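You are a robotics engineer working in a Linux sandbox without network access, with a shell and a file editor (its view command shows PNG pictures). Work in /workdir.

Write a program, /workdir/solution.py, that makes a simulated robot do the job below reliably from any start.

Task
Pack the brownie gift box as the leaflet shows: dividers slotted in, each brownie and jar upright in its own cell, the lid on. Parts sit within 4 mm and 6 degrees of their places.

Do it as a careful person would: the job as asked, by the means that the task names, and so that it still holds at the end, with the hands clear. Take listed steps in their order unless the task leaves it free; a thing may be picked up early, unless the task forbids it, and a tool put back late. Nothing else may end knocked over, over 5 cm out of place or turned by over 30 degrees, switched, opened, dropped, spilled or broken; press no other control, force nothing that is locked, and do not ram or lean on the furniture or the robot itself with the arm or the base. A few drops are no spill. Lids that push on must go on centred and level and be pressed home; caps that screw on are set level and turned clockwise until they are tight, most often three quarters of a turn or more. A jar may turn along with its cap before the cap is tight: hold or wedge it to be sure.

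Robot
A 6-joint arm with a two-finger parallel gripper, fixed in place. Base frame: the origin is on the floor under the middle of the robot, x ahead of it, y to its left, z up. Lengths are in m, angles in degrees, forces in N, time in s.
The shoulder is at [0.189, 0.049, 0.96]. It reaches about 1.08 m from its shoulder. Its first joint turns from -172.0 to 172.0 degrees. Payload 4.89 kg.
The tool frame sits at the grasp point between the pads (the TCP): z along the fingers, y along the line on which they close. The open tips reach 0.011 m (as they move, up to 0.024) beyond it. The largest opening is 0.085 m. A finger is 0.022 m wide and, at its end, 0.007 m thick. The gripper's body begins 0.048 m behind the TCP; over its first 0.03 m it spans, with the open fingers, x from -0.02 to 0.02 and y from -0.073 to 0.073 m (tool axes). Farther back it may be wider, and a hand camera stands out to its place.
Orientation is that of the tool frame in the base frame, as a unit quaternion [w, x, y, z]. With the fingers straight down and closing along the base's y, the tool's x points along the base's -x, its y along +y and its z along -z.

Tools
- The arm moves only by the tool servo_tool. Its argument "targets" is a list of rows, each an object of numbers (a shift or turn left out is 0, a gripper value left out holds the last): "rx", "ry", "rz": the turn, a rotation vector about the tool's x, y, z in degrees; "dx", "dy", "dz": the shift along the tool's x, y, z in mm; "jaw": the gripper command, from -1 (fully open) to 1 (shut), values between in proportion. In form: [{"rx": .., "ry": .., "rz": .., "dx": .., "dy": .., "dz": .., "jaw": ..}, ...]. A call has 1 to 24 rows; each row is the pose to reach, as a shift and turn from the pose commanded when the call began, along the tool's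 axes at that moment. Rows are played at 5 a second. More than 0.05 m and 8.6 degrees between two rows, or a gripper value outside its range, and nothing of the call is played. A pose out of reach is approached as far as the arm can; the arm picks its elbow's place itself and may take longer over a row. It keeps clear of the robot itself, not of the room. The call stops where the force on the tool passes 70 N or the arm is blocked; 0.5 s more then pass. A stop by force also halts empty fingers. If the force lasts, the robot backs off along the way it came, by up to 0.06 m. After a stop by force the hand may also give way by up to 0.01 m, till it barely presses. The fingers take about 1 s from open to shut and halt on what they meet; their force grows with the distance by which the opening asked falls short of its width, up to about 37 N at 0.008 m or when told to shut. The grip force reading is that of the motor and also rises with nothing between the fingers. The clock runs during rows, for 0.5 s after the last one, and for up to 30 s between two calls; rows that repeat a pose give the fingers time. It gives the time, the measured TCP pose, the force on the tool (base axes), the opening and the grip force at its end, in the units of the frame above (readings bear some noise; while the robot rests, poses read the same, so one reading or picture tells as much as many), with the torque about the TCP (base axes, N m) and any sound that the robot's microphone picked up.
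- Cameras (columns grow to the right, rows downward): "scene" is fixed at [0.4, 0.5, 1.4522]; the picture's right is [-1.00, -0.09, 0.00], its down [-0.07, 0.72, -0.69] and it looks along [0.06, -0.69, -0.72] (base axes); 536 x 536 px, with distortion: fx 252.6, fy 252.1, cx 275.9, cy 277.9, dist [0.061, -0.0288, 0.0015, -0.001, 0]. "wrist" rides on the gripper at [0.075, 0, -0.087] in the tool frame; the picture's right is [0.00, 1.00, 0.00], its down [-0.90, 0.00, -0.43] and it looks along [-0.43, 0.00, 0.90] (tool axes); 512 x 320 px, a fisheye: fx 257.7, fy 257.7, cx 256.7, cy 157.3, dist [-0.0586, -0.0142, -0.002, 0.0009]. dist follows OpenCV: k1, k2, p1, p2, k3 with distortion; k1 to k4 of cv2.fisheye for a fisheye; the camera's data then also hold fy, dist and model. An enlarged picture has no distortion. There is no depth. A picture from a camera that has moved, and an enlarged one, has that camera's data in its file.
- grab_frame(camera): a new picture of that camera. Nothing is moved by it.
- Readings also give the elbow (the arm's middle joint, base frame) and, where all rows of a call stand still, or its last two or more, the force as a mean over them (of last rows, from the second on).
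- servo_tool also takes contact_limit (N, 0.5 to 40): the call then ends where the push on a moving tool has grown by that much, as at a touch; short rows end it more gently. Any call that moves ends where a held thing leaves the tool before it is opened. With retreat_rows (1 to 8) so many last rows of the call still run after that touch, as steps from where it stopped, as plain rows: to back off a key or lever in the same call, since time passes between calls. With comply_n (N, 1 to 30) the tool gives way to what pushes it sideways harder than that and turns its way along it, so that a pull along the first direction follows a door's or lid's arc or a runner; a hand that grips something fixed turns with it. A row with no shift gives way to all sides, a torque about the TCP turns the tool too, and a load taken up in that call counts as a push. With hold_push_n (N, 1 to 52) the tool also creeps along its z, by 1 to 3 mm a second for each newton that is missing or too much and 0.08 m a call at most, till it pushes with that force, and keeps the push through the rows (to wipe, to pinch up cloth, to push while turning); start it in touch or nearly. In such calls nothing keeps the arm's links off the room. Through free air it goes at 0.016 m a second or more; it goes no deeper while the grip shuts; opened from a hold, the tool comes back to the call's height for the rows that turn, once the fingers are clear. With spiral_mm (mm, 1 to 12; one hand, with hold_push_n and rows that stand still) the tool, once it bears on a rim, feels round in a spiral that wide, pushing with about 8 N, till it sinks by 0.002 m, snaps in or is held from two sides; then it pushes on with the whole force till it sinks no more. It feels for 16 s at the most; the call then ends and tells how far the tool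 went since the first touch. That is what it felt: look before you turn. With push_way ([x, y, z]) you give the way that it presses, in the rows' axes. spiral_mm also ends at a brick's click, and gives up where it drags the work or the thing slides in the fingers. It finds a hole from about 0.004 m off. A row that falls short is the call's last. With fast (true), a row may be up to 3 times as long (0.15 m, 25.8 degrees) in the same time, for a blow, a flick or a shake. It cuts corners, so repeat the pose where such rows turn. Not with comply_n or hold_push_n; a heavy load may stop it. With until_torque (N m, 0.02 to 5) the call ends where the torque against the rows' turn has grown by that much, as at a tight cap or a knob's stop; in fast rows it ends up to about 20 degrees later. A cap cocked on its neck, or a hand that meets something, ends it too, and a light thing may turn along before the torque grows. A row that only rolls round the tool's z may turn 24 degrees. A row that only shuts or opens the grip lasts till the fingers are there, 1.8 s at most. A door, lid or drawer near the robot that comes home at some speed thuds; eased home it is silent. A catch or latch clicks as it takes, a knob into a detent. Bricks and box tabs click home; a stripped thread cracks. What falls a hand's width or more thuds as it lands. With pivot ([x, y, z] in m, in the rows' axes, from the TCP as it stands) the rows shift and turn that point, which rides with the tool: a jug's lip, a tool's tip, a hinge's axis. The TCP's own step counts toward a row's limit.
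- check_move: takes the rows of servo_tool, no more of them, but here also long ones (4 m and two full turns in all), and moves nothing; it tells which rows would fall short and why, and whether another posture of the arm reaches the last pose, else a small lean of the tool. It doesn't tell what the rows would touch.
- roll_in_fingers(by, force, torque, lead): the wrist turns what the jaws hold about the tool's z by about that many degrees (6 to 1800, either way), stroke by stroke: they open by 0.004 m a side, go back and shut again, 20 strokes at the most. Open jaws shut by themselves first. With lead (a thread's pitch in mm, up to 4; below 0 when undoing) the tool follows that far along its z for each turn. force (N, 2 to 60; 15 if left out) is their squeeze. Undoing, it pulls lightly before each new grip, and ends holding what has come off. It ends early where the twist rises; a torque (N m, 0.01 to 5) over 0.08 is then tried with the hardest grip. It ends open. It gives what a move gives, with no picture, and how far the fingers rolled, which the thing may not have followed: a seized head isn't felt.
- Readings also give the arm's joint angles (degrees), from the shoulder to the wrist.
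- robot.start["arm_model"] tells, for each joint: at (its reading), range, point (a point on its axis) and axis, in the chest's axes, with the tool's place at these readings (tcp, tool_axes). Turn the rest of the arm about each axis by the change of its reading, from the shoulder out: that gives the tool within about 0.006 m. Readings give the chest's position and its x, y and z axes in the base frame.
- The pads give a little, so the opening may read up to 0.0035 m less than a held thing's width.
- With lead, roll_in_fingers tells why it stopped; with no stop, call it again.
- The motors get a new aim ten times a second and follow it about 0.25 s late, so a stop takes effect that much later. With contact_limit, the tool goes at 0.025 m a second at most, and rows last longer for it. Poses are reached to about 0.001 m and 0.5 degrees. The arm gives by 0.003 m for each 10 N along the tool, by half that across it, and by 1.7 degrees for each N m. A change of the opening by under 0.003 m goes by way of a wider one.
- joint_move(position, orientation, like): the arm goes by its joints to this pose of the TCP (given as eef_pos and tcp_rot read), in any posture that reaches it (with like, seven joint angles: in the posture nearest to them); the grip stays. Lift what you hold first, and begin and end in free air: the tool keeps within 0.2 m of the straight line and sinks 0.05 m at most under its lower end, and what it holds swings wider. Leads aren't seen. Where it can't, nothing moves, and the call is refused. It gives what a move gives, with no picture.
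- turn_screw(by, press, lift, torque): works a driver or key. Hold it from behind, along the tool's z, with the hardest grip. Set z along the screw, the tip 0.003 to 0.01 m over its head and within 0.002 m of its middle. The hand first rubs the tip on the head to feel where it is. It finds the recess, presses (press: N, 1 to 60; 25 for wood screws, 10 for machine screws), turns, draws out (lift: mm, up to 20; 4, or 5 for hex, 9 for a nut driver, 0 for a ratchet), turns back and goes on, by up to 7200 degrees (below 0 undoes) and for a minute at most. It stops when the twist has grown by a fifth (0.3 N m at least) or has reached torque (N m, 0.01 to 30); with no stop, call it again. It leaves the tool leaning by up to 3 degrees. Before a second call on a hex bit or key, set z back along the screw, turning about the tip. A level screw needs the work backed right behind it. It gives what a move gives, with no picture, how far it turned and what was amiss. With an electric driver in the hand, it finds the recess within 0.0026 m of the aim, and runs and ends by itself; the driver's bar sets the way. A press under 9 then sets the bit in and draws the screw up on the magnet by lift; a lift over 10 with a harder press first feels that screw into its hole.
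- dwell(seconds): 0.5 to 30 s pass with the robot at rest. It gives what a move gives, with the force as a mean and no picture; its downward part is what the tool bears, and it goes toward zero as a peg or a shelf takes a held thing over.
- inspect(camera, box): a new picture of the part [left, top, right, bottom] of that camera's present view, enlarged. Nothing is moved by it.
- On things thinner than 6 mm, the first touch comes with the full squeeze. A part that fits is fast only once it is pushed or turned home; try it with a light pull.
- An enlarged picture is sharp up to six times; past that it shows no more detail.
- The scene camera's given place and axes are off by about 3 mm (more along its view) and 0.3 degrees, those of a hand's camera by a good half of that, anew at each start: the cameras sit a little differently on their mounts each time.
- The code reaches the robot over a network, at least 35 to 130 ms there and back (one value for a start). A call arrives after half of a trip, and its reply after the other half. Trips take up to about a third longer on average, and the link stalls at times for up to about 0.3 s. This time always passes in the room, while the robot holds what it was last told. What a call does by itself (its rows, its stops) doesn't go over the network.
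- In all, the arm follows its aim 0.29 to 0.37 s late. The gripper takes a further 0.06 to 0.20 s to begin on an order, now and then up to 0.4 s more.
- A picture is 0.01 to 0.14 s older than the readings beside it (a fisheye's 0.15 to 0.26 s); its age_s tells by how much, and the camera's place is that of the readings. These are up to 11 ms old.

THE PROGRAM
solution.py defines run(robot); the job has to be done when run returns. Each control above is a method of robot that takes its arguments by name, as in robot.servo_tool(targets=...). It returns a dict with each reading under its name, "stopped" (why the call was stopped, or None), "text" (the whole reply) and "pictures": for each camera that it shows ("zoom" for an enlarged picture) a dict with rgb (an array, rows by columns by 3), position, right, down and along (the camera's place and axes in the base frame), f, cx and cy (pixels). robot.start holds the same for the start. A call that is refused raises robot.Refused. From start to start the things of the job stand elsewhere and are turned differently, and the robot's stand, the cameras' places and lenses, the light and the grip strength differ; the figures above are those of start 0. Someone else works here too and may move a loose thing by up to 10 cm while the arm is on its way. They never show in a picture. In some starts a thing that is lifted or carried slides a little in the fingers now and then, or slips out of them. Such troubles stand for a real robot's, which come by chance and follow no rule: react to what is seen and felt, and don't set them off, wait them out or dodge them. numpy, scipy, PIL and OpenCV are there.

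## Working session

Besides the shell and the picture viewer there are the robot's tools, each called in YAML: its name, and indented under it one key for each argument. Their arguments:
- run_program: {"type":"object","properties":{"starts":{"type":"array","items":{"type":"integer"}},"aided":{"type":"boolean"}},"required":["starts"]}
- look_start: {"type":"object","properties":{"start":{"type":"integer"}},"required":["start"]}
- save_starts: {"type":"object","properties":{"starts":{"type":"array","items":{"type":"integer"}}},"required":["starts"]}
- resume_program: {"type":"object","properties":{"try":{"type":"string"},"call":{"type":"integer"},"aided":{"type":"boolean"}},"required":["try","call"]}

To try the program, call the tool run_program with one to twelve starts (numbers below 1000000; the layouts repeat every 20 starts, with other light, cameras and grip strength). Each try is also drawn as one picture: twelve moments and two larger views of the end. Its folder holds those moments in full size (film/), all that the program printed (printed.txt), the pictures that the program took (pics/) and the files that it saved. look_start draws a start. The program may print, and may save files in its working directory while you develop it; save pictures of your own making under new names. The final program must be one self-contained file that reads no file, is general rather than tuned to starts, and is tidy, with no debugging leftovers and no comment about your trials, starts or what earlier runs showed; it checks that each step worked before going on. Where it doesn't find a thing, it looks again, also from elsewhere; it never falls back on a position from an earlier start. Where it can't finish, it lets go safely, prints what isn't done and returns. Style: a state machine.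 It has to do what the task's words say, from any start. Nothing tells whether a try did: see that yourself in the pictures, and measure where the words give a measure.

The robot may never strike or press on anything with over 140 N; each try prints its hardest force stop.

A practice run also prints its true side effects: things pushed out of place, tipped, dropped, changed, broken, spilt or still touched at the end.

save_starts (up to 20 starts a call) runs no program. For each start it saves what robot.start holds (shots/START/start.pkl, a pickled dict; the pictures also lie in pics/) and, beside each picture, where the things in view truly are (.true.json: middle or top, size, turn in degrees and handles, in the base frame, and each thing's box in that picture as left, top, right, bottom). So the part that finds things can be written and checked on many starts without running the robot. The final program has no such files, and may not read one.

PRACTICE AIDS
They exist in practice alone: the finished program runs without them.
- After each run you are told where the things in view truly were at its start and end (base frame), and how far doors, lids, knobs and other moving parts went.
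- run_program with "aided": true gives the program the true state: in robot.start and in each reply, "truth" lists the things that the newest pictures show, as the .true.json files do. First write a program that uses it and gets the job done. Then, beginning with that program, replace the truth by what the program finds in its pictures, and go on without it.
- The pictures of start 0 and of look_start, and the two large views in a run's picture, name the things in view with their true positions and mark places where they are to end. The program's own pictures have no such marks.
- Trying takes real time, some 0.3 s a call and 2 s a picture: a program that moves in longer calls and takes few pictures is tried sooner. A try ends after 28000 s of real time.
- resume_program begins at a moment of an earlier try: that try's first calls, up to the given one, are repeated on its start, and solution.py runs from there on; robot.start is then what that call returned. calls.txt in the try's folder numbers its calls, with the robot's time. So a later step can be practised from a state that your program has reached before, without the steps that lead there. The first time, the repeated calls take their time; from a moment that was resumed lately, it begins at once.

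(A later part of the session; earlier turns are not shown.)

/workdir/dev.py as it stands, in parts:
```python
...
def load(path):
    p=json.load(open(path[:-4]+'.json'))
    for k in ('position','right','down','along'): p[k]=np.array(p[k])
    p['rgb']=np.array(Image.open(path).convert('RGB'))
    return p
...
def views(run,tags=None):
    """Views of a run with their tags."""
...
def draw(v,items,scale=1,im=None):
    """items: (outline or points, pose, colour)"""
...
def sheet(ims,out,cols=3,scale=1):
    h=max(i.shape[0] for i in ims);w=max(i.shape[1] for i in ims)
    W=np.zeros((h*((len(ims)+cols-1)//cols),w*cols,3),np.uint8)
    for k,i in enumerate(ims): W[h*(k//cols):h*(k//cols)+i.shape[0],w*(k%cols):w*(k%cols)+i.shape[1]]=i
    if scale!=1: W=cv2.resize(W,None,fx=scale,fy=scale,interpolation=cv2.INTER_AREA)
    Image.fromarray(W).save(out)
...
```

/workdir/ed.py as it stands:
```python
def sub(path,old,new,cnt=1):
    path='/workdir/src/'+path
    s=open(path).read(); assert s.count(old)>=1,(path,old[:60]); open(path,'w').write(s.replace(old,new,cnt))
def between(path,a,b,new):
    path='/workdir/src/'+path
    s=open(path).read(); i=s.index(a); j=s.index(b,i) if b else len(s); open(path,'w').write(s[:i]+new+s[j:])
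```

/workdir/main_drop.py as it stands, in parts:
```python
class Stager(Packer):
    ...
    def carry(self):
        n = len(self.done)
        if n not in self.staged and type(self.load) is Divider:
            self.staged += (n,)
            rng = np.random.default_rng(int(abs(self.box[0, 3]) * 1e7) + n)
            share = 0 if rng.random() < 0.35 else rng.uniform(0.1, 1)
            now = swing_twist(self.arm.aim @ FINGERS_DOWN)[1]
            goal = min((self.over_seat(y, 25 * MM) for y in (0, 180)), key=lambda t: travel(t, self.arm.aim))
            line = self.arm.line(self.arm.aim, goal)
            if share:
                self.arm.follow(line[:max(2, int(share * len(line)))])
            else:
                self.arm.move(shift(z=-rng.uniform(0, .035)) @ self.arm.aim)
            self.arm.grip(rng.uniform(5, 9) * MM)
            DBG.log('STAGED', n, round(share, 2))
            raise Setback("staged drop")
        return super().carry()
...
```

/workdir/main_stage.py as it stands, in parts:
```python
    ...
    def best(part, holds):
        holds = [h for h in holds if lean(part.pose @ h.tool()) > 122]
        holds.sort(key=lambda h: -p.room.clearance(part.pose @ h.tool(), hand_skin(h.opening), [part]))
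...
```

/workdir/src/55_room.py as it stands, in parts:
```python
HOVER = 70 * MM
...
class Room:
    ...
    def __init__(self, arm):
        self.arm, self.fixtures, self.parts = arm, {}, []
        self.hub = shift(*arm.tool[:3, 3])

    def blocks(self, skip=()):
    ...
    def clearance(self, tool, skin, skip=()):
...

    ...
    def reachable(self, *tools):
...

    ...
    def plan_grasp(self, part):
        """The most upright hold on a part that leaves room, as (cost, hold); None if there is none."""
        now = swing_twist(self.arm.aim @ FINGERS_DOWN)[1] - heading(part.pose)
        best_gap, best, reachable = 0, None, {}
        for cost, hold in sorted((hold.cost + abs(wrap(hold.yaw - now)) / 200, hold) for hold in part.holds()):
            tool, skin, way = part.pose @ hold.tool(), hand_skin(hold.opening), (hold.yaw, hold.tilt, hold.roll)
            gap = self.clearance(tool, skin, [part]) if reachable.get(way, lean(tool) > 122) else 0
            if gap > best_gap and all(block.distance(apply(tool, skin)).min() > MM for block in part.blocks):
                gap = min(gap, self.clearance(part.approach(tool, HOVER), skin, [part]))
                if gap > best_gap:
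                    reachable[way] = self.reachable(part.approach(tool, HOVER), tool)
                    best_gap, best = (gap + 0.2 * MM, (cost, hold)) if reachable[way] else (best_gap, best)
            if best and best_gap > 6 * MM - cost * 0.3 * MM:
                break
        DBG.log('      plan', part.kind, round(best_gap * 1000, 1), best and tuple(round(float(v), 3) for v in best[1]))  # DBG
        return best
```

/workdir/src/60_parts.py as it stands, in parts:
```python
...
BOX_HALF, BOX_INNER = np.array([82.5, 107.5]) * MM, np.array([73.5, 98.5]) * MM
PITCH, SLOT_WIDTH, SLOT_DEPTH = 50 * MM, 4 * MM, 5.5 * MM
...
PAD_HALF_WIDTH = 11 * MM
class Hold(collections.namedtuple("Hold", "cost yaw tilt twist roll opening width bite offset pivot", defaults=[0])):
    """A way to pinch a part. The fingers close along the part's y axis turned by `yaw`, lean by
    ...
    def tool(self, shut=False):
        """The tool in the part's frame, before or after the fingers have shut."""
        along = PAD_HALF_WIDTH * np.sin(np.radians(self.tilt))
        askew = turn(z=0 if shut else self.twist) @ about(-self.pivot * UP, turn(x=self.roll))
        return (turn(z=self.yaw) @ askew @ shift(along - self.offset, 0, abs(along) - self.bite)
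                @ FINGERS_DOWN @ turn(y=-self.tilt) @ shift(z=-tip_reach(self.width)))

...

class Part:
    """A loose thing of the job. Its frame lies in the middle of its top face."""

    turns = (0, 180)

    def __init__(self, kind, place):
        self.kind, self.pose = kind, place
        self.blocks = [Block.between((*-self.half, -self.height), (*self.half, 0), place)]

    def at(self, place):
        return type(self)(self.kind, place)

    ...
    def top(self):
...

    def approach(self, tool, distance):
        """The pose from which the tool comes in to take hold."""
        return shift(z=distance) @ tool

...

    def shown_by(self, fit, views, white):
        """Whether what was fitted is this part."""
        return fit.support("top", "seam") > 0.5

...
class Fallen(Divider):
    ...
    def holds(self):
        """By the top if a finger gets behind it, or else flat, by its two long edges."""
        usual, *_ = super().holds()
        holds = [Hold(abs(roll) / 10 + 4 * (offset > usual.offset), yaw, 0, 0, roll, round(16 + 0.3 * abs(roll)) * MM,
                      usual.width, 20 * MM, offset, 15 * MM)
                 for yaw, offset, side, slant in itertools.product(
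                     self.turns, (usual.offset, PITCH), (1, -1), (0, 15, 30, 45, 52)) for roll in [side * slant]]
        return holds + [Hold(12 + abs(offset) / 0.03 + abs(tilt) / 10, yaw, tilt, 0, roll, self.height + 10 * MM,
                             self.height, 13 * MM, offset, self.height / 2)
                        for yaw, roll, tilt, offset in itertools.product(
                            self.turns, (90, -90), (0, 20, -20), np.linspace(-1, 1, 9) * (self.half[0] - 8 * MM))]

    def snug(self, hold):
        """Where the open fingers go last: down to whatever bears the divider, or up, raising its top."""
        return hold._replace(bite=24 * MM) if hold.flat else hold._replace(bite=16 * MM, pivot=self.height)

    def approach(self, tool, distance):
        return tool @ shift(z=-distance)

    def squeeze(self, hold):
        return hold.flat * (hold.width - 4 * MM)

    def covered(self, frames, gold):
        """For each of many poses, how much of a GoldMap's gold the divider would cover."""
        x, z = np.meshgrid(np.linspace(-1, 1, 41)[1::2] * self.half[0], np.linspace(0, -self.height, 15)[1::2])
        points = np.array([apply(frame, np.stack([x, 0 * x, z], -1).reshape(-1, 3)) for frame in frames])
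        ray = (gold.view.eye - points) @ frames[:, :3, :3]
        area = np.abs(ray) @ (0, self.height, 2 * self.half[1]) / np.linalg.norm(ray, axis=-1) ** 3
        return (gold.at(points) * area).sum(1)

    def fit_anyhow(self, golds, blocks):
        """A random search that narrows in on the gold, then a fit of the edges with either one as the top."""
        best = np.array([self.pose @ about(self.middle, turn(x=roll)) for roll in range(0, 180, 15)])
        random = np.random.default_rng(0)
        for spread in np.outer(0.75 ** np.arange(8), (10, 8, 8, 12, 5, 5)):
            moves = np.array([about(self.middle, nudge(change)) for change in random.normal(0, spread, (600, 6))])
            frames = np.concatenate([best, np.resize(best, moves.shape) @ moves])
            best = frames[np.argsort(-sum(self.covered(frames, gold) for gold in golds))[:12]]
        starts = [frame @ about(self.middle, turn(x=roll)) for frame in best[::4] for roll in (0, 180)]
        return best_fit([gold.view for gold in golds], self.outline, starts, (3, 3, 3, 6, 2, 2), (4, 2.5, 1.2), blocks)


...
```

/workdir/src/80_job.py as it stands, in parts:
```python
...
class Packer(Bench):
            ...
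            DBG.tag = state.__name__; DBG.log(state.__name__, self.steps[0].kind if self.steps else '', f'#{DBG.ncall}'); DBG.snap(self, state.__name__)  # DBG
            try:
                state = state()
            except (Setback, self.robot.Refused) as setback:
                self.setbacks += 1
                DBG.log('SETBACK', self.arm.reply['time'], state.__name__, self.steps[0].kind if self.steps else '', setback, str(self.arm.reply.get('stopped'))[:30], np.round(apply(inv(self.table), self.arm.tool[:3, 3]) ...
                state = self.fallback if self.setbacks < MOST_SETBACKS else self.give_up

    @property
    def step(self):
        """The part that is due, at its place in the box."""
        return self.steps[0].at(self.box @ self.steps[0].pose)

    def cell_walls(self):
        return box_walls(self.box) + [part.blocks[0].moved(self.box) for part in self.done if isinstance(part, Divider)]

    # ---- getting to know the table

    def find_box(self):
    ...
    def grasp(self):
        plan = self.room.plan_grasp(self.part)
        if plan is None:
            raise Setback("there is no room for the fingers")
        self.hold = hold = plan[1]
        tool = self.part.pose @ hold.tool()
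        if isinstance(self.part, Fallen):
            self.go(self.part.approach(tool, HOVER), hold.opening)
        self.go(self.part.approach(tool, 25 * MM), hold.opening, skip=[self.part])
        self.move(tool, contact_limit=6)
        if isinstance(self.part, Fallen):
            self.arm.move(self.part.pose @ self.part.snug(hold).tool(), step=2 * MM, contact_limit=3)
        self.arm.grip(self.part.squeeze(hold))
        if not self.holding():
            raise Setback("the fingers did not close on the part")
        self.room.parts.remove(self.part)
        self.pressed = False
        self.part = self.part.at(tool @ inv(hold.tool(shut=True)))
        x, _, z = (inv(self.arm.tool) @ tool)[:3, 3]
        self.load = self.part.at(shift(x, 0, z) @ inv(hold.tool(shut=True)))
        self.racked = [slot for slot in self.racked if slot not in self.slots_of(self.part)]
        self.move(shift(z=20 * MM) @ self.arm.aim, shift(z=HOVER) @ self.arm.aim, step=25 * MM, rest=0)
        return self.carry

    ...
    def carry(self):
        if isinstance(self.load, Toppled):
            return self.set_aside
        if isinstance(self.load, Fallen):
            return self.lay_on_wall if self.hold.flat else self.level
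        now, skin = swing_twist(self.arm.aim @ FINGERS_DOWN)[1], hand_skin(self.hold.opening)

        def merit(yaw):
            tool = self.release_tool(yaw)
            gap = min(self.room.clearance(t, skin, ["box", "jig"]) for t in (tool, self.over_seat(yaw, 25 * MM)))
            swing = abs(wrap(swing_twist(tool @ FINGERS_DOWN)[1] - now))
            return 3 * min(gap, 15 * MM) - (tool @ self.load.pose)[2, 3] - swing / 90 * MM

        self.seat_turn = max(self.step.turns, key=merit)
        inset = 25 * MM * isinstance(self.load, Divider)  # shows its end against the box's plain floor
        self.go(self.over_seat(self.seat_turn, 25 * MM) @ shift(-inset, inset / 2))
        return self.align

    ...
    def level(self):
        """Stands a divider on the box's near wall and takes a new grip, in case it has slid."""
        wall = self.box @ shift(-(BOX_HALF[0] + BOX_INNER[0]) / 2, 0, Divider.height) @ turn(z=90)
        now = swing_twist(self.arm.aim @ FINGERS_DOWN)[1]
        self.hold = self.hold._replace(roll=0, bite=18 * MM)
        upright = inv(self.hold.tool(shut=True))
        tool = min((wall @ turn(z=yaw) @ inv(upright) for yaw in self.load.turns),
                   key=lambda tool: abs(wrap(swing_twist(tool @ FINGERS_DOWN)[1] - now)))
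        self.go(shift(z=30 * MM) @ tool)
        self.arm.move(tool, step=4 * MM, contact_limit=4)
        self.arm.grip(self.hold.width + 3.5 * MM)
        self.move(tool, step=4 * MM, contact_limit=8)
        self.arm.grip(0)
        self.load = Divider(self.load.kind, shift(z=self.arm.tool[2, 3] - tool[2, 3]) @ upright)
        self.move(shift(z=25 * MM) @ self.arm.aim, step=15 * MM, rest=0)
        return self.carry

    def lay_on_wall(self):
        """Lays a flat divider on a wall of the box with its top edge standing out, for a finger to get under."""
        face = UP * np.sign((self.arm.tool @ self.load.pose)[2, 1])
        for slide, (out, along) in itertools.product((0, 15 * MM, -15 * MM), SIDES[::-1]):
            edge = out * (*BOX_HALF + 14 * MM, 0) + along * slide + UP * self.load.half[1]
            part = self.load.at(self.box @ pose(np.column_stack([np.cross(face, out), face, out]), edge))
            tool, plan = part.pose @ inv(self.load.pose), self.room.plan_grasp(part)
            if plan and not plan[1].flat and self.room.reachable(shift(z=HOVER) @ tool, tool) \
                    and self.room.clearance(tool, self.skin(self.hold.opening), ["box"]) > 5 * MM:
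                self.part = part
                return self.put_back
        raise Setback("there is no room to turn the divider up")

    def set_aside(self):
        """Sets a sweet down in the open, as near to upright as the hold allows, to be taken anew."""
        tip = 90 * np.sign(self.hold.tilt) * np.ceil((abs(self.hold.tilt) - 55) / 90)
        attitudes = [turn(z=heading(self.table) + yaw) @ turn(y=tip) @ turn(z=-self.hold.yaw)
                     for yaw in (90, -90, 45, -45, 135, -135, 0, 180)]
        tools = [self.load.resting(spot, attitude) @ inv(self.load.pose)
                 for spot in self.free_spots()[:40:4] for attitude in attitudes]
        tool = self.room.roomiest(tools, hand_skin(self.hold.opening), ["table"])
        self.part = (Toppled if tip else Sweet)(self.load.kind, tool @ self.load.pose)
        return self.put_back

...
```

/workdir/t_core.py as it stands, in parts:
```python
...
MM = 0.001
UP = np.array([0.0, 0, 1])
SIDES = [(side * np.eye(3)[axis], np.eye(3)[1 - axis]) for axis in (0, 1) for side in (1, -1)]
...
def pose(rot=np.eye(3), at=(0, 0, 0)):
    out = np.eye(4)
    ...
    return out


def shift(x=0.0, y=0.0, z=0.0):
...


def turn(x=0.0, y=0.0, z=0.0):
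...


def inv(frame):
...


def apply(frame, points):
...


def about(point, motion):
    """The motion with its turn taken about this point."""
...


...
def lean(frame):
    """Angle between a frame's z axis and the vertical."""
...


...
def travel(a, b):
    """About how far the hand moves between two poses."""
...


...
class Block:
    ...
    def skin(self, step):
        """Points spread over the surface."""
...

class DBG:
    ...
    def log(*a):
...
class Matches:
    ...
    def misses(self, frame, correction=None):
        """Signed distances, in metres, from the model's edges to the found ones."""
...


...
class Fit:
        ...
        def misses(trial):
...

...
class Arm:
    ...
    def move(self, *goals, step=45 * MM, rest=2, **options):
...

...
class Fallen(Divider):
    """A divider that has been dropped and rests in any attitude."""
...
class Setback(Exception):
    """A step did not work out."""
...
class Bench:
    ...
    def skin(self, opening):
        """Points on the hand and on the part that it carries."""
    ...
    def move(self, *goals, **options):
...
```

```bash
cd /workdir && cat > st.sh <<'EOF'
#!/bin/bash
# st.sh run : condensed story
grep -E "^STAGED|^SETBACK|fallen|anyhow|^level|^lay_on|^SEAT|^TAMP|  plan |^give_up|^pluck|^free" $1/log.txt | grep -v "staged drop" | awk '/  plan /{p=$0; next} {if(p && $0 ~ /^(level|lay_on)/) print p; p=""; print}' | sed 's/  */ /g' | cut -c1-150
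EOF
chmod +x st.sh; for s in 90 81 3; do echo == $s; ./st.sh runs/029_start$s; done
```

```text
== 90
STAGED 0 0
 fallen 0.69 [499.7 289.2 756.3] [ 0. 0. 163.9]
 anyhow [23, 24, 25] 0.7 0.92 0.8 [502.6 286.7 779.4] [ 0.2 0.2 165.4] lean 0
 anyhow [27, 28, 29] 0.69 0.93 0.73 [502.8 286.7 779.1] [ -0.1 0. 165.5] lean 0
 plan long 1.9 (0.0, 180.0, 0.0, 0.0, 0.0, 0.016, 0.003, 0.02, 0.025, 0.015)
level long #131
SEAT 210 long 0.7 0.0 0.1 0 
STAGED 1 0.45
 fallen 1.01 [543.6 150.6 741.3] [ 0. 0. 147.9]
 anyhow [40, 41, 42] 0.89 0.89 0.99 [545.9 163.6 780.1] [ 34.4 73.7 134.9] lean 61
 anyhow [45, 46, 47] 0.92 0.94 0.99 [545.9 163.4 779.7] [ 34.5 74.2 134.8] lean 61
 plan long 6.5 (5.5, 0.0, 0.0, 0.0, -15.0, 0.02, 0.003, 0.02, 0.05, 0.015)
level long #243
SEAT 354 long 0.9 -0.8 0.1 0 
STAGED 2 0.52
 fallen 1.15 [516.5 108.5 756.3] [ 0. 0. 175.9]
 anyhow [58, 59, 60] 0.85 0.92 1.0 [519.3 121.6 758.2] [ 2.8 96.9 148.2] lean 66
 anyhow [63, 64, 65] 0.87 0.92 0.97 [519.3 121.5 758.1] [ 2.8 97. 148.1] lean 66
SETBACK 468.1 grasp short the fingers did not close on the part None [-113. 140. 36.]
 anyhow [67, 68, 69] 0.86 0.89 1.0 [519.3 121.6 758. ] [ 2.7 97.1 148. ] lean 66
SETBACK 498.5 grasp short the fingers did not close on the part None [-111. 139. 36.]
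SETBACK 510.6 locate short the part is not where it was None [-40. 154. 117.]
 anyhow [73, 74, 75] 0.87 0.89 1.0 [519.3 121.5 757.9] [ 2.7 97.1 148. ] lean 67
SETBACK 539.6 grasp short the fingers did not close on the part None [-112. 140. 36.]
 anyhow [77, 78, 79] 0.88 0.91 1.0 [519.3 121.6 758.1] [ 2.7 97. 148.1] lean 66
SETBACK 570.1 grasp short the fingers did not close on the part None [-112. 140. 36.]
 anyhow [81, 82, 83] 0.88 0.92 0.94 [519.3 121.6 758.5] [ 2.8 96.7 148.3] lean 66
SETBACK 600.0 grasp short the fingers did not close on the part None [-111. 140. 36.]
 anyhow [85, 86, 87] 0.85 0.92 0.97 [519.3 121.5 757.9] [ 2.7 97.1 148. ] lean 67
SETBACK 632.5 grasp short the fingers did not close on the part None [-112. 140. 36.]
give_up short #502
== 81
STAGED 0 0.46
 fallen 1.06 [699.2 50. 786.4] [ -0. 0. 140.2]
 anyhow [23, 24, 25] 0.83 0.95 0.91 [710.3 62.7 780.9] [ 37.7 105.4 103.7] lean 91
 anyhow [26, 27, 28] 0.85 0.94 0.96 [710.2 62.9 780.7] [ 37.6 105.3 103.8] lean 91
 plan long 4.3 (9.2, 0.0, 0.0, 0.0, -52.0, 0.032, 0.003, 0.02, 0.05, 0.015)
level long #129
SEAT 216 long 0.8 -0.1 -0.3 0 
STAGED 1 0.94
SEAT 240 long 0.3 -0.0 -0.1 0 
SEAT 245 long 0.1 -0.2 -0.1 1 
SEAT 253 long 0.1 -0.5 -0.1 0 
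SETBACK 252.6 check long the part is not in its place None [ 39. -1. 197.]
 fallen 0.76 [ 732.7 -133.3 786.4] [-0. 0. 92.3]
 anyhow [42, 43, 44] 0.76 0.72 0.84 [ 734. -138.7 802.4] [ 8.5 -9.3 92.3] lean 11
 anyhow [45, 46, 47] 0.75 0.76 0.84 [ 734. -138.6 802.2] [ 8.6 -9.3 92.3] lean 11
 plan long 4.7 (4.0, 180.0, 0.0, 0.0, 0.0, 0.016, 0.003, 0.02, 0.05, 0.015)
level long #240
SEAT 372 long 0.7 -0.4 -0.1 0 
STAGED 2 0
 fallen 0.78 [671.7 25.4 756.4] [ -0. 0. 176.3]
 anyhow [58, 59, 60] 0.71 0.95 0.46 [670.9 29.5 779.4] [ 0.4 8.5 175. ] lean 6
 anyhow [61, 62, 63] 0.7 0.94 0.48 [670.6 29.6 779. ] [ 0.3 8.5 175.1] lean 6
 plan short 8.0 (0.0, 180.0, 0.0, 0.0, 0.0, 0.016, 0.003, 0.02, 0.0, 0.015)
level short #337
SEAT 503 shor 0.8 0.4 0.3 0 
STAGED 3 0
 fallen 0.73 [674.3 61.4 771.4] [ -0. 0. 176.4]
 anyhow [74, 75, 76] 0.57 0.79 0.32 [673.7 62.3 779.3] [ -0. 0.9 175.1] lean 1
 anyhow [81, 82, 83] 0.55 0.71 0.36 [673.7 62.5 779.2] [ -0. 0.8 175.1] lean 1
 plan short 9.4 (0.0, 180.0, 0.0, 0.0, 0.0, 0.016, 0.003, 0.02, 0.0, 0.015)
level short #451
SEAT 670 shor 0.9 -0.6 -0.3 0 
STAGED 4 0.19
 fallen 0.73 [687.1 61.2 771.4] [ -0. 0. 176.2]
 anyhow [94, 95, 96] 0.51 0.81 0.25 [685.7 62.3 779.1] [ 0.1 0.7 175.2] lean 0
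 anyhow [103, 104, 105] 0.52 0.86 0.28 [685.7 62.4 779. ] [ 0.1 0.7 175.2] lean 0
 plan short 8.2 (0.0, 180.0, 0.0, 0.0, 0.0, 0.016, 0.003, 0.02, 0.0, 0.015)
level short #572
SEAT 854 shor 0.9 0.4 -0.3 0 
== 3
STAGED 0 0.95
SEAT 86 long 0.3 -0.0 -0.2 0 
SEAT 90 long 0.1 -1.0 0.5 0 
SEAT 98 long 0.1 -0.1 -0.8 0 
SETBACK 97.5 check long the part is not in its place None [ 38. -0. 197.]
 fallen 0.77 [ 287.9 -399.7 786.7] [-0. -0. 47.3]
 anyhow [24, 25, 26] 0.84 0.78 0.95 [ 282.2 -405. 802.7] [ 4.3 -10.8 47.2] lean 11
 anyhow [27, 28, 29] 0.81 0.78 0.94 [ 282. -405.1 802.6] [ 4.3 -10.9 47.2] lean 11
 plan long 4.9 (4.0, 180.0, 0.0, 0.0, 0.0, 0.016, 0.003, 0.02, 0.05, 0.015)
level long #133
SEAT 214 long 0.8 0.4 -0.2 0 
STAGED 1 0
 fallen 0.78 [ 497.9 -175.4 756.8] [ -0. -0. 119.1]
 anyhow [40, 41, 42] 0.72 0.78 0.77 [ 496.8 -175. 780.1] [ 2.2 4.2 121. ] lean 4
 anyhow [43, 44, 45] 0.69 0.94 0.81 [ 496.8 -174.9 779.7] [ 2.4 4.3 121. ] lean 4
 plan long 0.9 (0.0, 180.0, 0.0, 0.0, 0.0, 0.016, 0.003, 0.02, 0.025, 0.015)
level long #229
SEAT 341 long 0.8 -0.3 0.1 0 
STAGED 2 0
 fallen 0.7 [ 464.6 -189.5 756.8] [ -0. -0. 119.4]
 anyhow [56, 57, 58] 0.63 0.83 0.34 [ 463.8 -192.4 780.1] [ 0.2 0.4 121.1] lean 0
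 anyhow [59, 60, 61] 0.66 0.95 0.47 [ 463.8 -192.3 779.5] [ 0.1 0.3 121.2] lean 0
 plan short 1.8 (0.0, 180.0, 0.0, 0.0, 0.0, 0.016, 0.003, 0.02, 0.0, 0.015)
level short #326
SEAT 467 shor 0.8 0.4 0.4 0 
STAGED 3 0
 fallen 0.63 [ 437.8 -217.9 771.8] [ -0. -0. 119.4]
 anyhow [72, 73, 74] 0.68 0.86 0.44 [ 434.9 -213.1 779.4] [ 0. 0.1 121.2] lean 0
 anyhow [75, 76, 77] 0.66 0.96 0.41 [ 434.9 -213. 779.3] [ -0. -0. 121.2] lean 0
 plan short 1.6 (0.0, 180.0, 0.0, 0.0, 0.0, 0.016, 0.003, 0.02, 0.0, 0.015)
level short #424
SEAT 598 shor 0.9 0.2 0.2 0 
STAGED 4 0
 fallen 0.73 [ 405.9 -232.8 771.8] [ -0. -0. 119.4]
 anyhow [88, 89, 90] 0.64 0.72 0.28 [ 404.2 -229.8 744.9] [ 88.4 156.8 0.1] lean 180
SETBACK 664.8 locate short there is no room for the fingers None [-63. 230. 202.]
 fallen 0.75 [ 405.9 -228.6 756.8] [ -0. -0. 119.4]
 anyhow [98, 99, 100] 0.65 0.94 0.48 [ 404.4 -230. 779.9] [ -0. 0.1 121.1] lean 0
 anyhow [101, 102, 103] 0.62 0.87 0.4 [ 404.1 -229.9 779.8] [ -0.2 -0.3 121.2] lean 0
 plan short 2.1 (0.0, 180.0, 0.0, 0.0, 0.0, 0.016, 0.003, 0.02, 0.0, 0.015)
level short #562
SEAT 780 shor 0.9 0.5 0.2 0 
```

```bash
cd /workdir && awk '/view 65 /{f=1} f' runs/029_start90/log.txt | cut -c1-220 | head -18; python -c "
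from dev import *; from t_core import *
P=pose(Rotation.from_rotvec([2.8,97,148.1],degrees=True).as_matrix(),(.5193,.1215,.7581)); q=Fallen('short',P)
sheet([draw(v,[(q.outline,P,(255,0,0))]) for v in views('runs/029_start90',(63,64,65))],'v/a.png',3)"
```

```text
    view 65 locate
      anyhow [63, 64, 65] 0.87 0.92 0.97 [519.3 121.5 758.1] [  2.8  97.  148.1] lean 66
grasp short #344
      plan short 5.3 (14.333, 180.0, 0.0, 0.0, 90.0, 0.045, 0.035, 0.013, 0.07, 0.018)
      route 20 1
    t461.0 n14 [446.1  70.4 841.5] err[ 0.1 -0.3  0.8] F[0.08, -0.01, -0.19] T[-0.01, -0.01, 0.03] w45.3 g0.0    
      route 20 1
    t462.9 n6 [446.5  88.4 799.1] err[-0.7 -0.3 -0.4] F[-0.2, 0.04, -0.27] T[-0.01, 0.01, -0.01] w45.3 g0.1    
    t465.0 n3 [446.4  99.4 775.8] err[-1.4  0.7 -0.7] F[0.2, 0.2, -0.07] T[-0.02, 0.03, -0.02] w45.3 g0.1 {'contact_limit': 6}   
    t466.4 n10 [446.9  99.9 775.2] err[-1.2 -3.1  8.8] F[-0.5, 0.2, 1.2] T[-0.01, -0.02, -0.01] w45.3 g0.1 {'contact_limit': 3}  stopped in row 4: the force on the tool changed by as much as was asked; the commanded pose
    t468.1 n3 [446.9  99.9 775.2] err[0. 0. 0.] F[0.05, 0.02, 0.21] T[-0.02, -0.01, 0.0] w31.3 g0.2    
SETBACK 468.1 grasp short the fingers did not close on the part None [-113.  140.   36.]
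recover short #352
    t469.8 n3 [446.9  99.9 775.2] err[0. 0. 0.] F[-0.32, 0.07, 0.0] T[-0.04, 0.01, 0.0] w45.3 g0.0    
    t472.2 n9 [446.7  99.1 854.3] err[-0.2 -0.8 -1. ] F[-0.14, -0.17, 0.15] T[0.0, 0.0, 0.0] w45.3 g0.0    
search short #354
      route 20 1
    t475.2 n11 [504.5 110.5 943.8] err[-0.3  1.   1.3] F[-0.03, -0.13, -0.02] T[-0.02, 0.02, 0.05] w84.8 g0.0    
```

View /workdir/v/a.png

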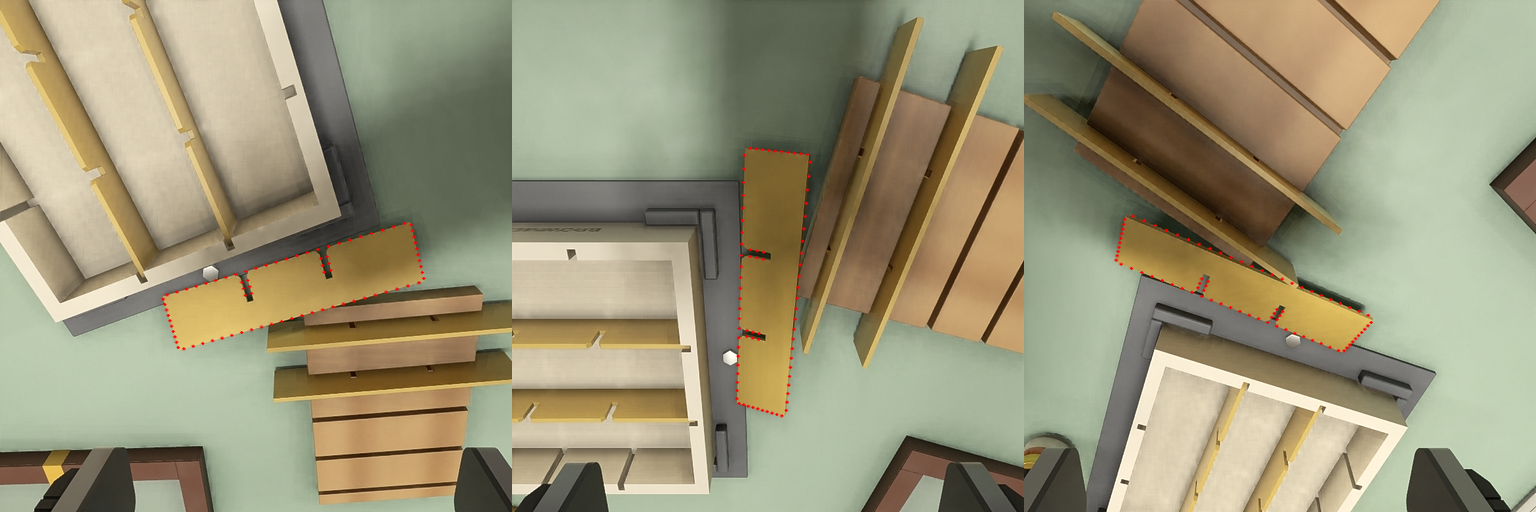

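```bash
cd /workdir && python - <<'EOF'
from ed import *
between('60_parts.py','''
    @property
    def flat(self):''','''

class Part:''','')
between('60_parts.py','''        """By the top if a finger''','''    def approach(self, tool, distance):
        return tool @''','''        """By the top if a finger gets behind it, or else flat, by its two long edges."""
        usual, *_ = super().holds()
        holds = []
        for yaw in self.turns:
            for offset, roll in itertools.product((usual.offset, PITCH), (0, 15, -15, 30, -30, 45, -45, 52, -52)):
                holds.append(Hold(abs(roll) / 10 + 4 * (offset > usual.offset), yaw, 0, 0, roll,
                                  round(16 + 0.3 * abs(roll)) * MM, usual.width, (16 + 0.08 * abs(roll)) * MM,
                                  offset, 15 * MM))
            _, y, z = (self.pose @ turn(z=yaw))[2, :3]
            roll = np.copysign(np.clip(np.degrees(np.arctan2(abs(y), z)), 62, 118), -y)
            width = self.height * abs(np.sin(np.radians(roll)))
            for tilt, offset in itertools.product((0, 20, -20), np.linspace(-1, 1, 9) * (self.half[0] - 8 * MM)):
                holds.append(Hold(12 + abs(offset) / 0.03 + abs(tilt) / 10, yaw, tilt, 0, roll, self.height + 10 * MM,
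                                  width, 13 * MM, offset, self.height / 2))
        return holds

    @staticmethod
    def flat(hold):
        return abs(hold.roll) > 60

    def snug(self, hold):
        """Where the open fingers go last: down to whatever bears the divider, or up, raising its top."""
        if self.flat(hold):
            return hold._replace(bite=(24 + 0.3 * abs(abs(hold.roll) - 90)) * MM)
        return hold._replace(bite=16 * MM, pivot=self.height)

''')
sub('60_parts.py','return hold.flat * (hold.width - 4 * MM)','return self.flat(hold) * (hold.width - 4 * MM)')
sub('60_parts.py','''for frame in best[::4] for roll in (0, 180)]
''','''for frame in best[::4] for roll in (0, 180)]
        starts = [start for start in starts if lean(start) < 150]
''')
sub('80_job.py','if self.hold.flat else','if Fallen.flat(self.hold) else')
between('80_job.py','''        face = UP * np.sign(''','''    def set_aside(self):''','''        face = UP * np.sign((self.arm.tool @ self.load.pose)[2, 1])
        middle = apply(self.load.pose, Fallen.middle)
        self.load = self.load.at(about(middle, turn(x=np.copysign(90, self.hold.roll) - self.hold.roll)) @ self.load.pose)
        for slide, (out, along) in itertools.product((0, 15 * MM, -15 * MM), SIDES[::-1]):
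            edge = out * (*BOX_HALF + 13 * MM, 0) + along * slide + UP * self.load.half[1]
            part = self.load.at(self.box @ pose(np.column_stack([np.cross(face, out), face, out]), edge))
            tool, plan = part.pose @ inv(self.load.pose), self.room.plan_grasp(part)
            if plan and not Fallen.flat(plan[1]) and self.room.reachable(shift(z=HOVER) @ tool, tool) \\
                    and self.room.clearance(tool, self.skin(self.hold.opening), ["box"]) > 5 * MM:
                self.part = part
                return self.put_back
        raise Setback("there is no room to turn the divider up")

''')
# a cleaner way: the shut fingers count as square to a flat divider
sub('80_job.py','''        middle = apply(self.load.pose, Fallen.middle)
        self.load = self.load.at(about(middle, turn(x=np.copysign(90, self.hold.roll) - self.hold.roll)) @ self.load.pose)
''','')
sub('60_parts.py','''        askew = turn(z=0 if shut else self.twist) @ about(-self.pivot * UP, turn(x=self.roll))
''','''        roll = 90 * round(self.roll / 120) if shut and self.pivot else self.roll
        askew = turn(z=0 if shut else self.twist) @ about(-self.pivot * UP, turn(x=roll))
''')
sub('55_room.py','''        self.arm, self.fixtures, self.parts = arm, {}, []
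''','''        self.arm, self.fixtures, self.parts = arm, {}, []
        self.misses = []  # tool poses at which the fingers got no hold
''')
sub('55_room.py','''            if gap > best_gap and all(''','''            if any(travel(tool, miss) < 15 * MM for miss in self.misses):
                gap = min(gap, 0.1 * MM)
            if gap > best_gap and all(''')
sub('80_job.py','''        self.move(tool, contact_limit=6)
''','''        self.room.misses.append(tool)
        self.move(tool, contact_limit=6)
''')
sub('80_job.py','''        self.room.parts.remove(self.part)
        self.pressed = False
''','''        self.room.misses.pop()
        self.room.parts.remove(self.part)
        self.pressed = False
''')
EOF
sed -n '/^class Hold/,/^class Part/p' src/60_parts.py; grep -n "shut=True" src/*.py
```

```text
class Hold(collections.namedtuple("Hold", "cost yaw tilt twist roll opening width bite offset pivot", defaults=[0])):
    """A way to pinch a part. The fingers close along the part's y axis turned by `yaw`, lean by
    `tilt` about that line, and reach `bite` below the top, `offset` from its middle. They are off
    square by `twist`, which they take out as they close, and by `roll`, about a line `pivot` below the top."""

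    def tool(self, shut=False):
        """The tool in the part's frame, before or after the fingers have shut."""
        along = PAD_HALF_WIDTH * np.sin(np.radians(self.tilt))
        roll = 90 * round(self.roll / 120) if shut and self.pivot else self.roll
        askew = turn(z=0 if shut else self.twist) @ about(-self.pivot * UP, turn(x=roll))
        return (turn(z=self.yaw) @ askew @ shift(along - self.offset, 0, abs(along) - self.bite)
                @ FINGERS_DOWN @ turn(y=-self.tilt) @ shift(z=-tip_reach(self.width)))


class Part:
src/80_job.py:166:        self.part = self.part.at(tool @ inv(hold.tool(shut=True)))
src/80_job.py:168:        self.load = self.part.at(shift(x, 0, z) @ inv(hold.tool(shut=True)))
src/80_job.py:369:        upright = inv(self.hold.tool(shut=True))
```

```bash
cd /workdir && python - <<'EOF'
from ed import *
between('60_parts.py','''    """A way to pinch a part.''','''        return (turn(z=self.yaw)''','''    """A way to pinch a part. The fingers close along the part's y axis turned by `yaw`, lean by
    `tilt` about that line, and reach `bite` below the top, `offset` from its middle. They are off
    square by `twist`, and by `roll` about a line `pivot` below the top."""

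    def tool(self):
        """The tool in the part's frame."""
        along = PAD_HALF_WIDTH * np.sin(np.radians(self.tilt))
        askew = turn(z=self.twist) @ about(-self.pivot * UP, turn(x=self.roll))
''')
sub('60_parts.py','''    def shown_by(self, fit, views, white):
        """Whether''','''    def closed(self, hold):
        """What a hold becomes as the closing fingers square the part."""
        return hold._replace(twist=0)

    def shown_by(self, fit, views, white):
        """Whether''')
sub('60_parts.py','''    def covered(self''','''    def closed(self, hold):
        return hold._replace(roll=np.copysign(90, hold.roll) * self.flat(hold))

    def covered(self''')
sub('80_job.py','''        self.pressed = False
        self.part = self.part.at(tool @ inv(hold.tool(shut=True)))
''','''        self.hold, self.pressed = self.part.closed(hold), False
        self.part = self.part.at(tool @ inv(self.hold.tool()))
''')
sub('80_job.py','inv(hold.tool(shut=True))','inv(self.hold.tool())')
sub('80_job.py','''        self.hold = self.hold._replace(roll=0, bite=18 * MM)
        upright = inv(self.hold.tool(shut=True))
''','''        self.hold = self.hold._replace(bite=18 * MM)
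        upright = inv(self.hold.tool())
''')
EOF
sed -i 's/share = 0 if rng.random() < 0.35/share = 0 if rng.random() < 0.1/' main_drop.py
./build.sh main_drop.py
```

```text
(no output)
```

run_program:
  starts: [90,12,47,68]
  aided: true

```text
start 90: the program ran to its end; ended at 804 s after 642 calls; force stops 0; side effects: none; picture: runs/030_start90/film.png
truly, at the start (base frame, m): long gold divider middle [0.502, 0.288, 0.762], turned -14.0 degrees; long gold divider middle [0.493, 0.254, 0.762], turned -14.0 degrees; short gold divider middle [0.484, 0.219, 0.762], turned -14.0 degrees; short gold divider middle [0.475, 0.184, 0.762], turned -14.0 degrees; short gold divider middle [0.466, 0.149, 0.762], turned -14.0 degrees; toffee sauce jar middle [0.423, -0.075, 0.757], turned -71.0 degrees; toffee sauce jar middle [0.401, -0.237, 0.757], turned 17.0 degrees; toffee brownie middle [0.53, -0.348, 0.761], turned -173.0 degrees; toffee brownie middle [0.719, -0.408, 0.761], turned 174.0 degrees; toffee brownie middle [0.401, -0.349, 0.755], turned 79.0 degrees; toffee brownie middle [0.477, -0.453, 0.758], turned 146.0 degrees; pistachio brownie middle [0.565, -0.194, 0.761], turned 37.0 degrees; pistachio brownie middle [0.432, -0.15, 0.757], turned -151.0 degrees; raspberry brownie middle [0.601, -0.364, 0.761], turned 4.0 degrees; raspberry brownie middle [0.495, -0.25, 0.761], turned 74.0 degrees; blondie middle [0.624, -0.457, 0.755], turned 101.0 degrees
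truly, at the end (base frame, m): long gold divider middle [0.535, -0.042, 0.765], turned 90.0 degrees; long gold divider middle [0.577, -0.024, 0.77], turned 90.0 degrees; short gold divider middle [0.48, 0.211, 0.762], turned -15.0 degrees; short gold divider middle [0.471, 0.175, 0.762], turned -15.0 degrees; short gold divider middle [0.465, 0.142, 0.762], turned -15.0 degrees; toffee sauce jar middle [0.423, -0.075, 0.757], turned -71.0 degrees; toffee sauce jar middle [0.401, -0.237, 0.757], turned 17.0 degrees; toffee brownie middle [0.53, -0.348, 0.761], turned -173.0 degrees; toffee brownie middle [0.719, -0.408, 0.761], turned 174.0 degrees; toffee brownie middle [0.401, -0.349, 0.755], turned 79.0 degrees; toffee brownie middle [0.477, -0.453, 0.758], turned 146.0 degrees; pistachio brownie middle [0.565, -0.194, 0.761], turned 37.0 degrees; pistachio brownie middle [0.432, -0.15, 0.757], turned -151.0 degrees; raspberry brownie middle [0.601, -0.364, 0.761], turned 4.0 degrees; raspberry brownie middle [0.495, -0.25, 0.761], turned 74.0 degrees; blondie middle [0.624, -0.457, 0.755], turned 101.0 degrees
Not done: long divider, short divider, short divider, short divider, jar, jar, toffee brownie, toffee brownie, toffee brownie, toffee brownie, pistachio brownie, pistachio brownie, raspberry brownie, raspberry brownie, blondie, blondie, lid

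start 12: the program ran to its end; ended at 1260 s after 924 calls; force stops 0; side effects: none; picture: runs/030_start12/film.png
truly, at the start (base frame, m): long gold divider middle [0.464, 0.275, 0.762], turned 7.0 degrees; long gold divider middle [0.468, 0.24, 0.762], turned 7.0 degrees; short gold divider middle [0.473, 0.204, 0.762], turned 7.0 degrees; short gold divider middle [0.477, 0.168, 0.762], turned 7.0 degrees; short gold divider middle [0.481, 0.132, 0.762], turned 7.0 degrees; toffee sauce jar middle [0.494, -0.363, 0.763], turned 1.0 degrees; toffee sauce jar middle [0.356, -0.007, 0.757], turned -62.0 degrees; toffee brownie middle [0.358, -0.473, 0.755], turned 100.0 degrees; toffee brownie middle [0.637, -0.248, 0.761], turned 65.0 degrees; toffee brownie middle [0.724, -0.453, 0.755], turned -54.0 degrees; toffee brownie middle [0.493, -0.299, 0.761], turned 77.0 degrees; pistachio brownie middle [0.673, 0.011, 0.755], turned -119.0 degrees; pistachio brownie middle [0.539, -0.192, 0.761], turned -24.0 degrees; raspberry brownie middle [0.336, -0.214, 0.755], turned -120.0 degrees; raspberry brownie middle [0.63, -0.46, 0.755], turned 85.0 degrees; blondie middle [0.673, -0.066, 0.755], turned -126.0 degrees
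truly, at the end (base frame, m): long gold divider middle [0.485, -0.04, 0.765], turned 90.0 degrees; long gold divider middle [0.535, -0.04, 0.765], turned -90.0 degrees; short gold divider middle [0.51, -0.04, 0.765], turned 0.0 degrees; short gold divider middle [0.477, 0.163, 0.762], turned 4.0 degrees; short gold divider middle [0.51, -0.09, 0.765], turned 0.0 degrees; toffee sauce jar middle [0.356, -0.007, 0.757], turned -62.0 degrees; toffee brownie middle [0.637, -0.248, 0.761], turned 65.0 degrees; pistachio brownie middle [0.673, 0.011, 0.755], turned -119.0 degrees; blondie middle [0.673, -0.066, 0.755], turned -126.0 degrees; brown box lid middle [0.714, 0.251, 0.759], turned -67.0 degrees; card holder middle [0.473, 0.199, 0.748], turned -86.0 degrees; cream gift box middle [0.511, -0.04, 0.765], turned -90.0 degrees; gift box leaflet middle [0.822, -0.157, 0.873], turned -92.0 degrees
Not done: short divider, jar, jar, toffee brownie, toffee brownie, toffee brownie, toffee brownie, pistachio brownie, pistachio brownie, raspberry brownie, raspberry brownie, blondie, blondie, lid

start 47: the program ran to its end; ended at 752 s after 538 calls; force stops 0; side effects: none; picture: runs/030_start47/film.png
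truly, at the start (base frame, m): long gold divider middle [0.446, 0.215, 0.762], turned -2.0 degrees; long gold divider middle [0.444, 0.179, 0.762], turned -2.0 degrees; short gold divider middle [0.443, 0.143, 0.762], turned -2.0 degrees; short gold divider middle [0.442, 0.107, 0.762], turned -2.0 degrees; short gold divider middle [0.44, 0.071, 0.762], turned -2.0 degrees; toffee sauce jar middle [0.345, -0.179, 0.757], turned -33.0 degrees; toffee sauce jar middle [0.567, -0.243, 0.762], turned -67.0 degrees; toffee brownie middle [0.532, -0.503, 0.755], turned 18.0 degrees; toffee brownie middle [0.349, -0.497, 0.755], turned -169.0 degrees; toffee brownie middle [0.344, -0.256, 0.755], turned 13.0 degrees; toffee brownie middle [0.498, -0.395, 0.761], turned 143.0 degrees; pistachio brownie middle [0.505, -0.258, 0.761], turned 80.0 degrees; pistachio brownie middle [0.654, -0.522, 0.755], turned 70.0 degrees; raspberry brownie middle [0.648, -0.441, 0.761], turned 61.0 degrees; raspberry brownie middle [0.456, -0.471, 0.761], turned 28.0 degrees; blondie middle [0.368, -0.341, 0.759], turned 61.0 degrees
truly, at the end (base frame, m): long gold divider middle [0.485, -0.091, 0.765], turned -90.0 degrees; long gold divider middle [0.535, -0.091, 0.765], turned -90.0 degrees; short gold divider middle [0.463, 0.046, 0.754], turned 3.0 degrees; short gold divider middle [0.51, -0.091, 0.765], turned 0.0 degrees; short gold divider middle [0.441, 0.069, 0.762], turned -1.0 degrees; toffee sauce jar middle [0.345, -0.179, 0.757], turned -33.0 degrees; toffee sauce jar middle [0.567, -0.243, 0.762], turned -67.0 degrees; toffee brownie middle [0.532, -0.503, 0.755], turned 18.0 degrees; toffee brownie middle [0.349, -0.497, 0.755], turned -169.0 degrees; toffee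 brownie middle [0.344, -0.256, 0.755], turned 13.0 degrees; toffee brownie middle [0.498, -0.395, 0.761], turned 143.0 degrees; pistachio brownie middle [0.505, -0.258, 0.761], turned 80.0 degrees; pistachio brownie middle [0.654, -0.522, 0.755], turned 70.0 degrees; raspberry brownie middle [0.648, -0.441, 0.761], turned 61.0 degrees; raspberry brownie middle [0.456, -0.471, 0.761], turned 28.0 degrees; blondie middle [0.368, -0.341, 0.759], turned 61.0 degrees
Not done: short divider, short divider, jar, jar, toffee brownie, toffee brownie, toffee brownie, toffee brownie, pistachio brownie, pistachio brownie, raspberry brownie, raspberry brownie, blondie, blondie, lid

start 68: the program ran to its end; ended at 1047 s after 769 calls; force stops 0; side effects: none; picture: runs/030_start68/film.png
truly, at the start (base frame, m): long gold divider middle [0.66, 0.21, 0.762], turned -25.0 degrees; long gold divider middle [0.645, 0.178, 0.762], turned -25.0 degrees; short gold divider middle [0.63, 0.145, 0.762], turned -25.0 degrees; short gold divider middle [0.615, 0.113, 0.762], turned -25.0 degrees; short gold divider middle [0.599, 0.08, 0.762], turned -25.0 degrees; toffee sauce jar middle [0.519, -0.519, 0.76], turned 1.0 degrees; toffee sauce jar middle [0.825, -0.531, 0.762], turned 71.0 degrees; toffee brownie middle [0.722, -0.355, 0.761], turned 177.0 degrees; toffee brownie middle [0.536, -0.22, 0.757], turned 7.0 degrees; toffee brownie middle [0.722, -0.453, 0.761], turned 48.0 degrees; toffee brownie middle [0.513, -0.3, 0.758], turned 26.0 degrees; pistachio brownie middle [0.804, -0.135, 0.755], turned -92.0 degrees; pistachio brownie middle [0.645, -0.568, 0.755], turned -105.0 degrees; raspberry brownie middle [0.82, -0.25, 0.755], turned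 39.0 degrees; raspberry brownie middle [0.825, -0.362, 0.761], turned 85.0 degrees; blondie middle [0.753, -0.554, 0.758], turned 136.0 degrees
truly, at the end (base frame, m): long gold divider middle [0.636, -0.14, 0.765], turned -90.0 degrees; long gold divider middle [0.686, -0.14, 0.765], turned -90.0 degrees; short gold divider middle [0.653, -0.008, 0.748], turned 0.0 degrees; short gold divider middle [0.661, -0.139, 0.765], turned 0.0 degrees; short gold divider middle [0.662, -0.19, 0.765], turned -180.0 degrees; toffee sauce jar middle [0.519, -0.519, 0.76], turned 1.0 degrees; toffee sauce jar middle [0.825, -0.531, 0.762], turned 71.0 degrees; toffee brownie middle [0.722, -0.355, 0.761], turned 177.0 degrees; toffee brownie middle [0.536, -0.22, 0.757], turned 7.0 degrees; toffee brownie middle [0.722, -0.453, 0.761], turned 48.0 degrees; toffee brownie middle [0.513, -0.3, 0.758], turned 26.0 degrees; pistachio brownie middle [0.804, -0.135, 0.755], turned -92.0 degrees; pistachio brownie middle [0.645, -0.568, 0.755], turned -105.0 degrees; raspberry brownie middle [0.82, -0.25, 0.755], turned 39.0 degrees; raspberry brownie middle [0.825, -0.362, 0.761], turned 85.0 degrees; blondie middle [0.753, -0.554, 0.758], turned 136.0 degrees
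Not done: short divider, jar, jar, toffee brownie, toffee brownie, toffee brownie, toffee brownie, pistachio brownie, pistachio brownie, raspberry brownie, raspberry brownie, blondie, blondie, lid
```

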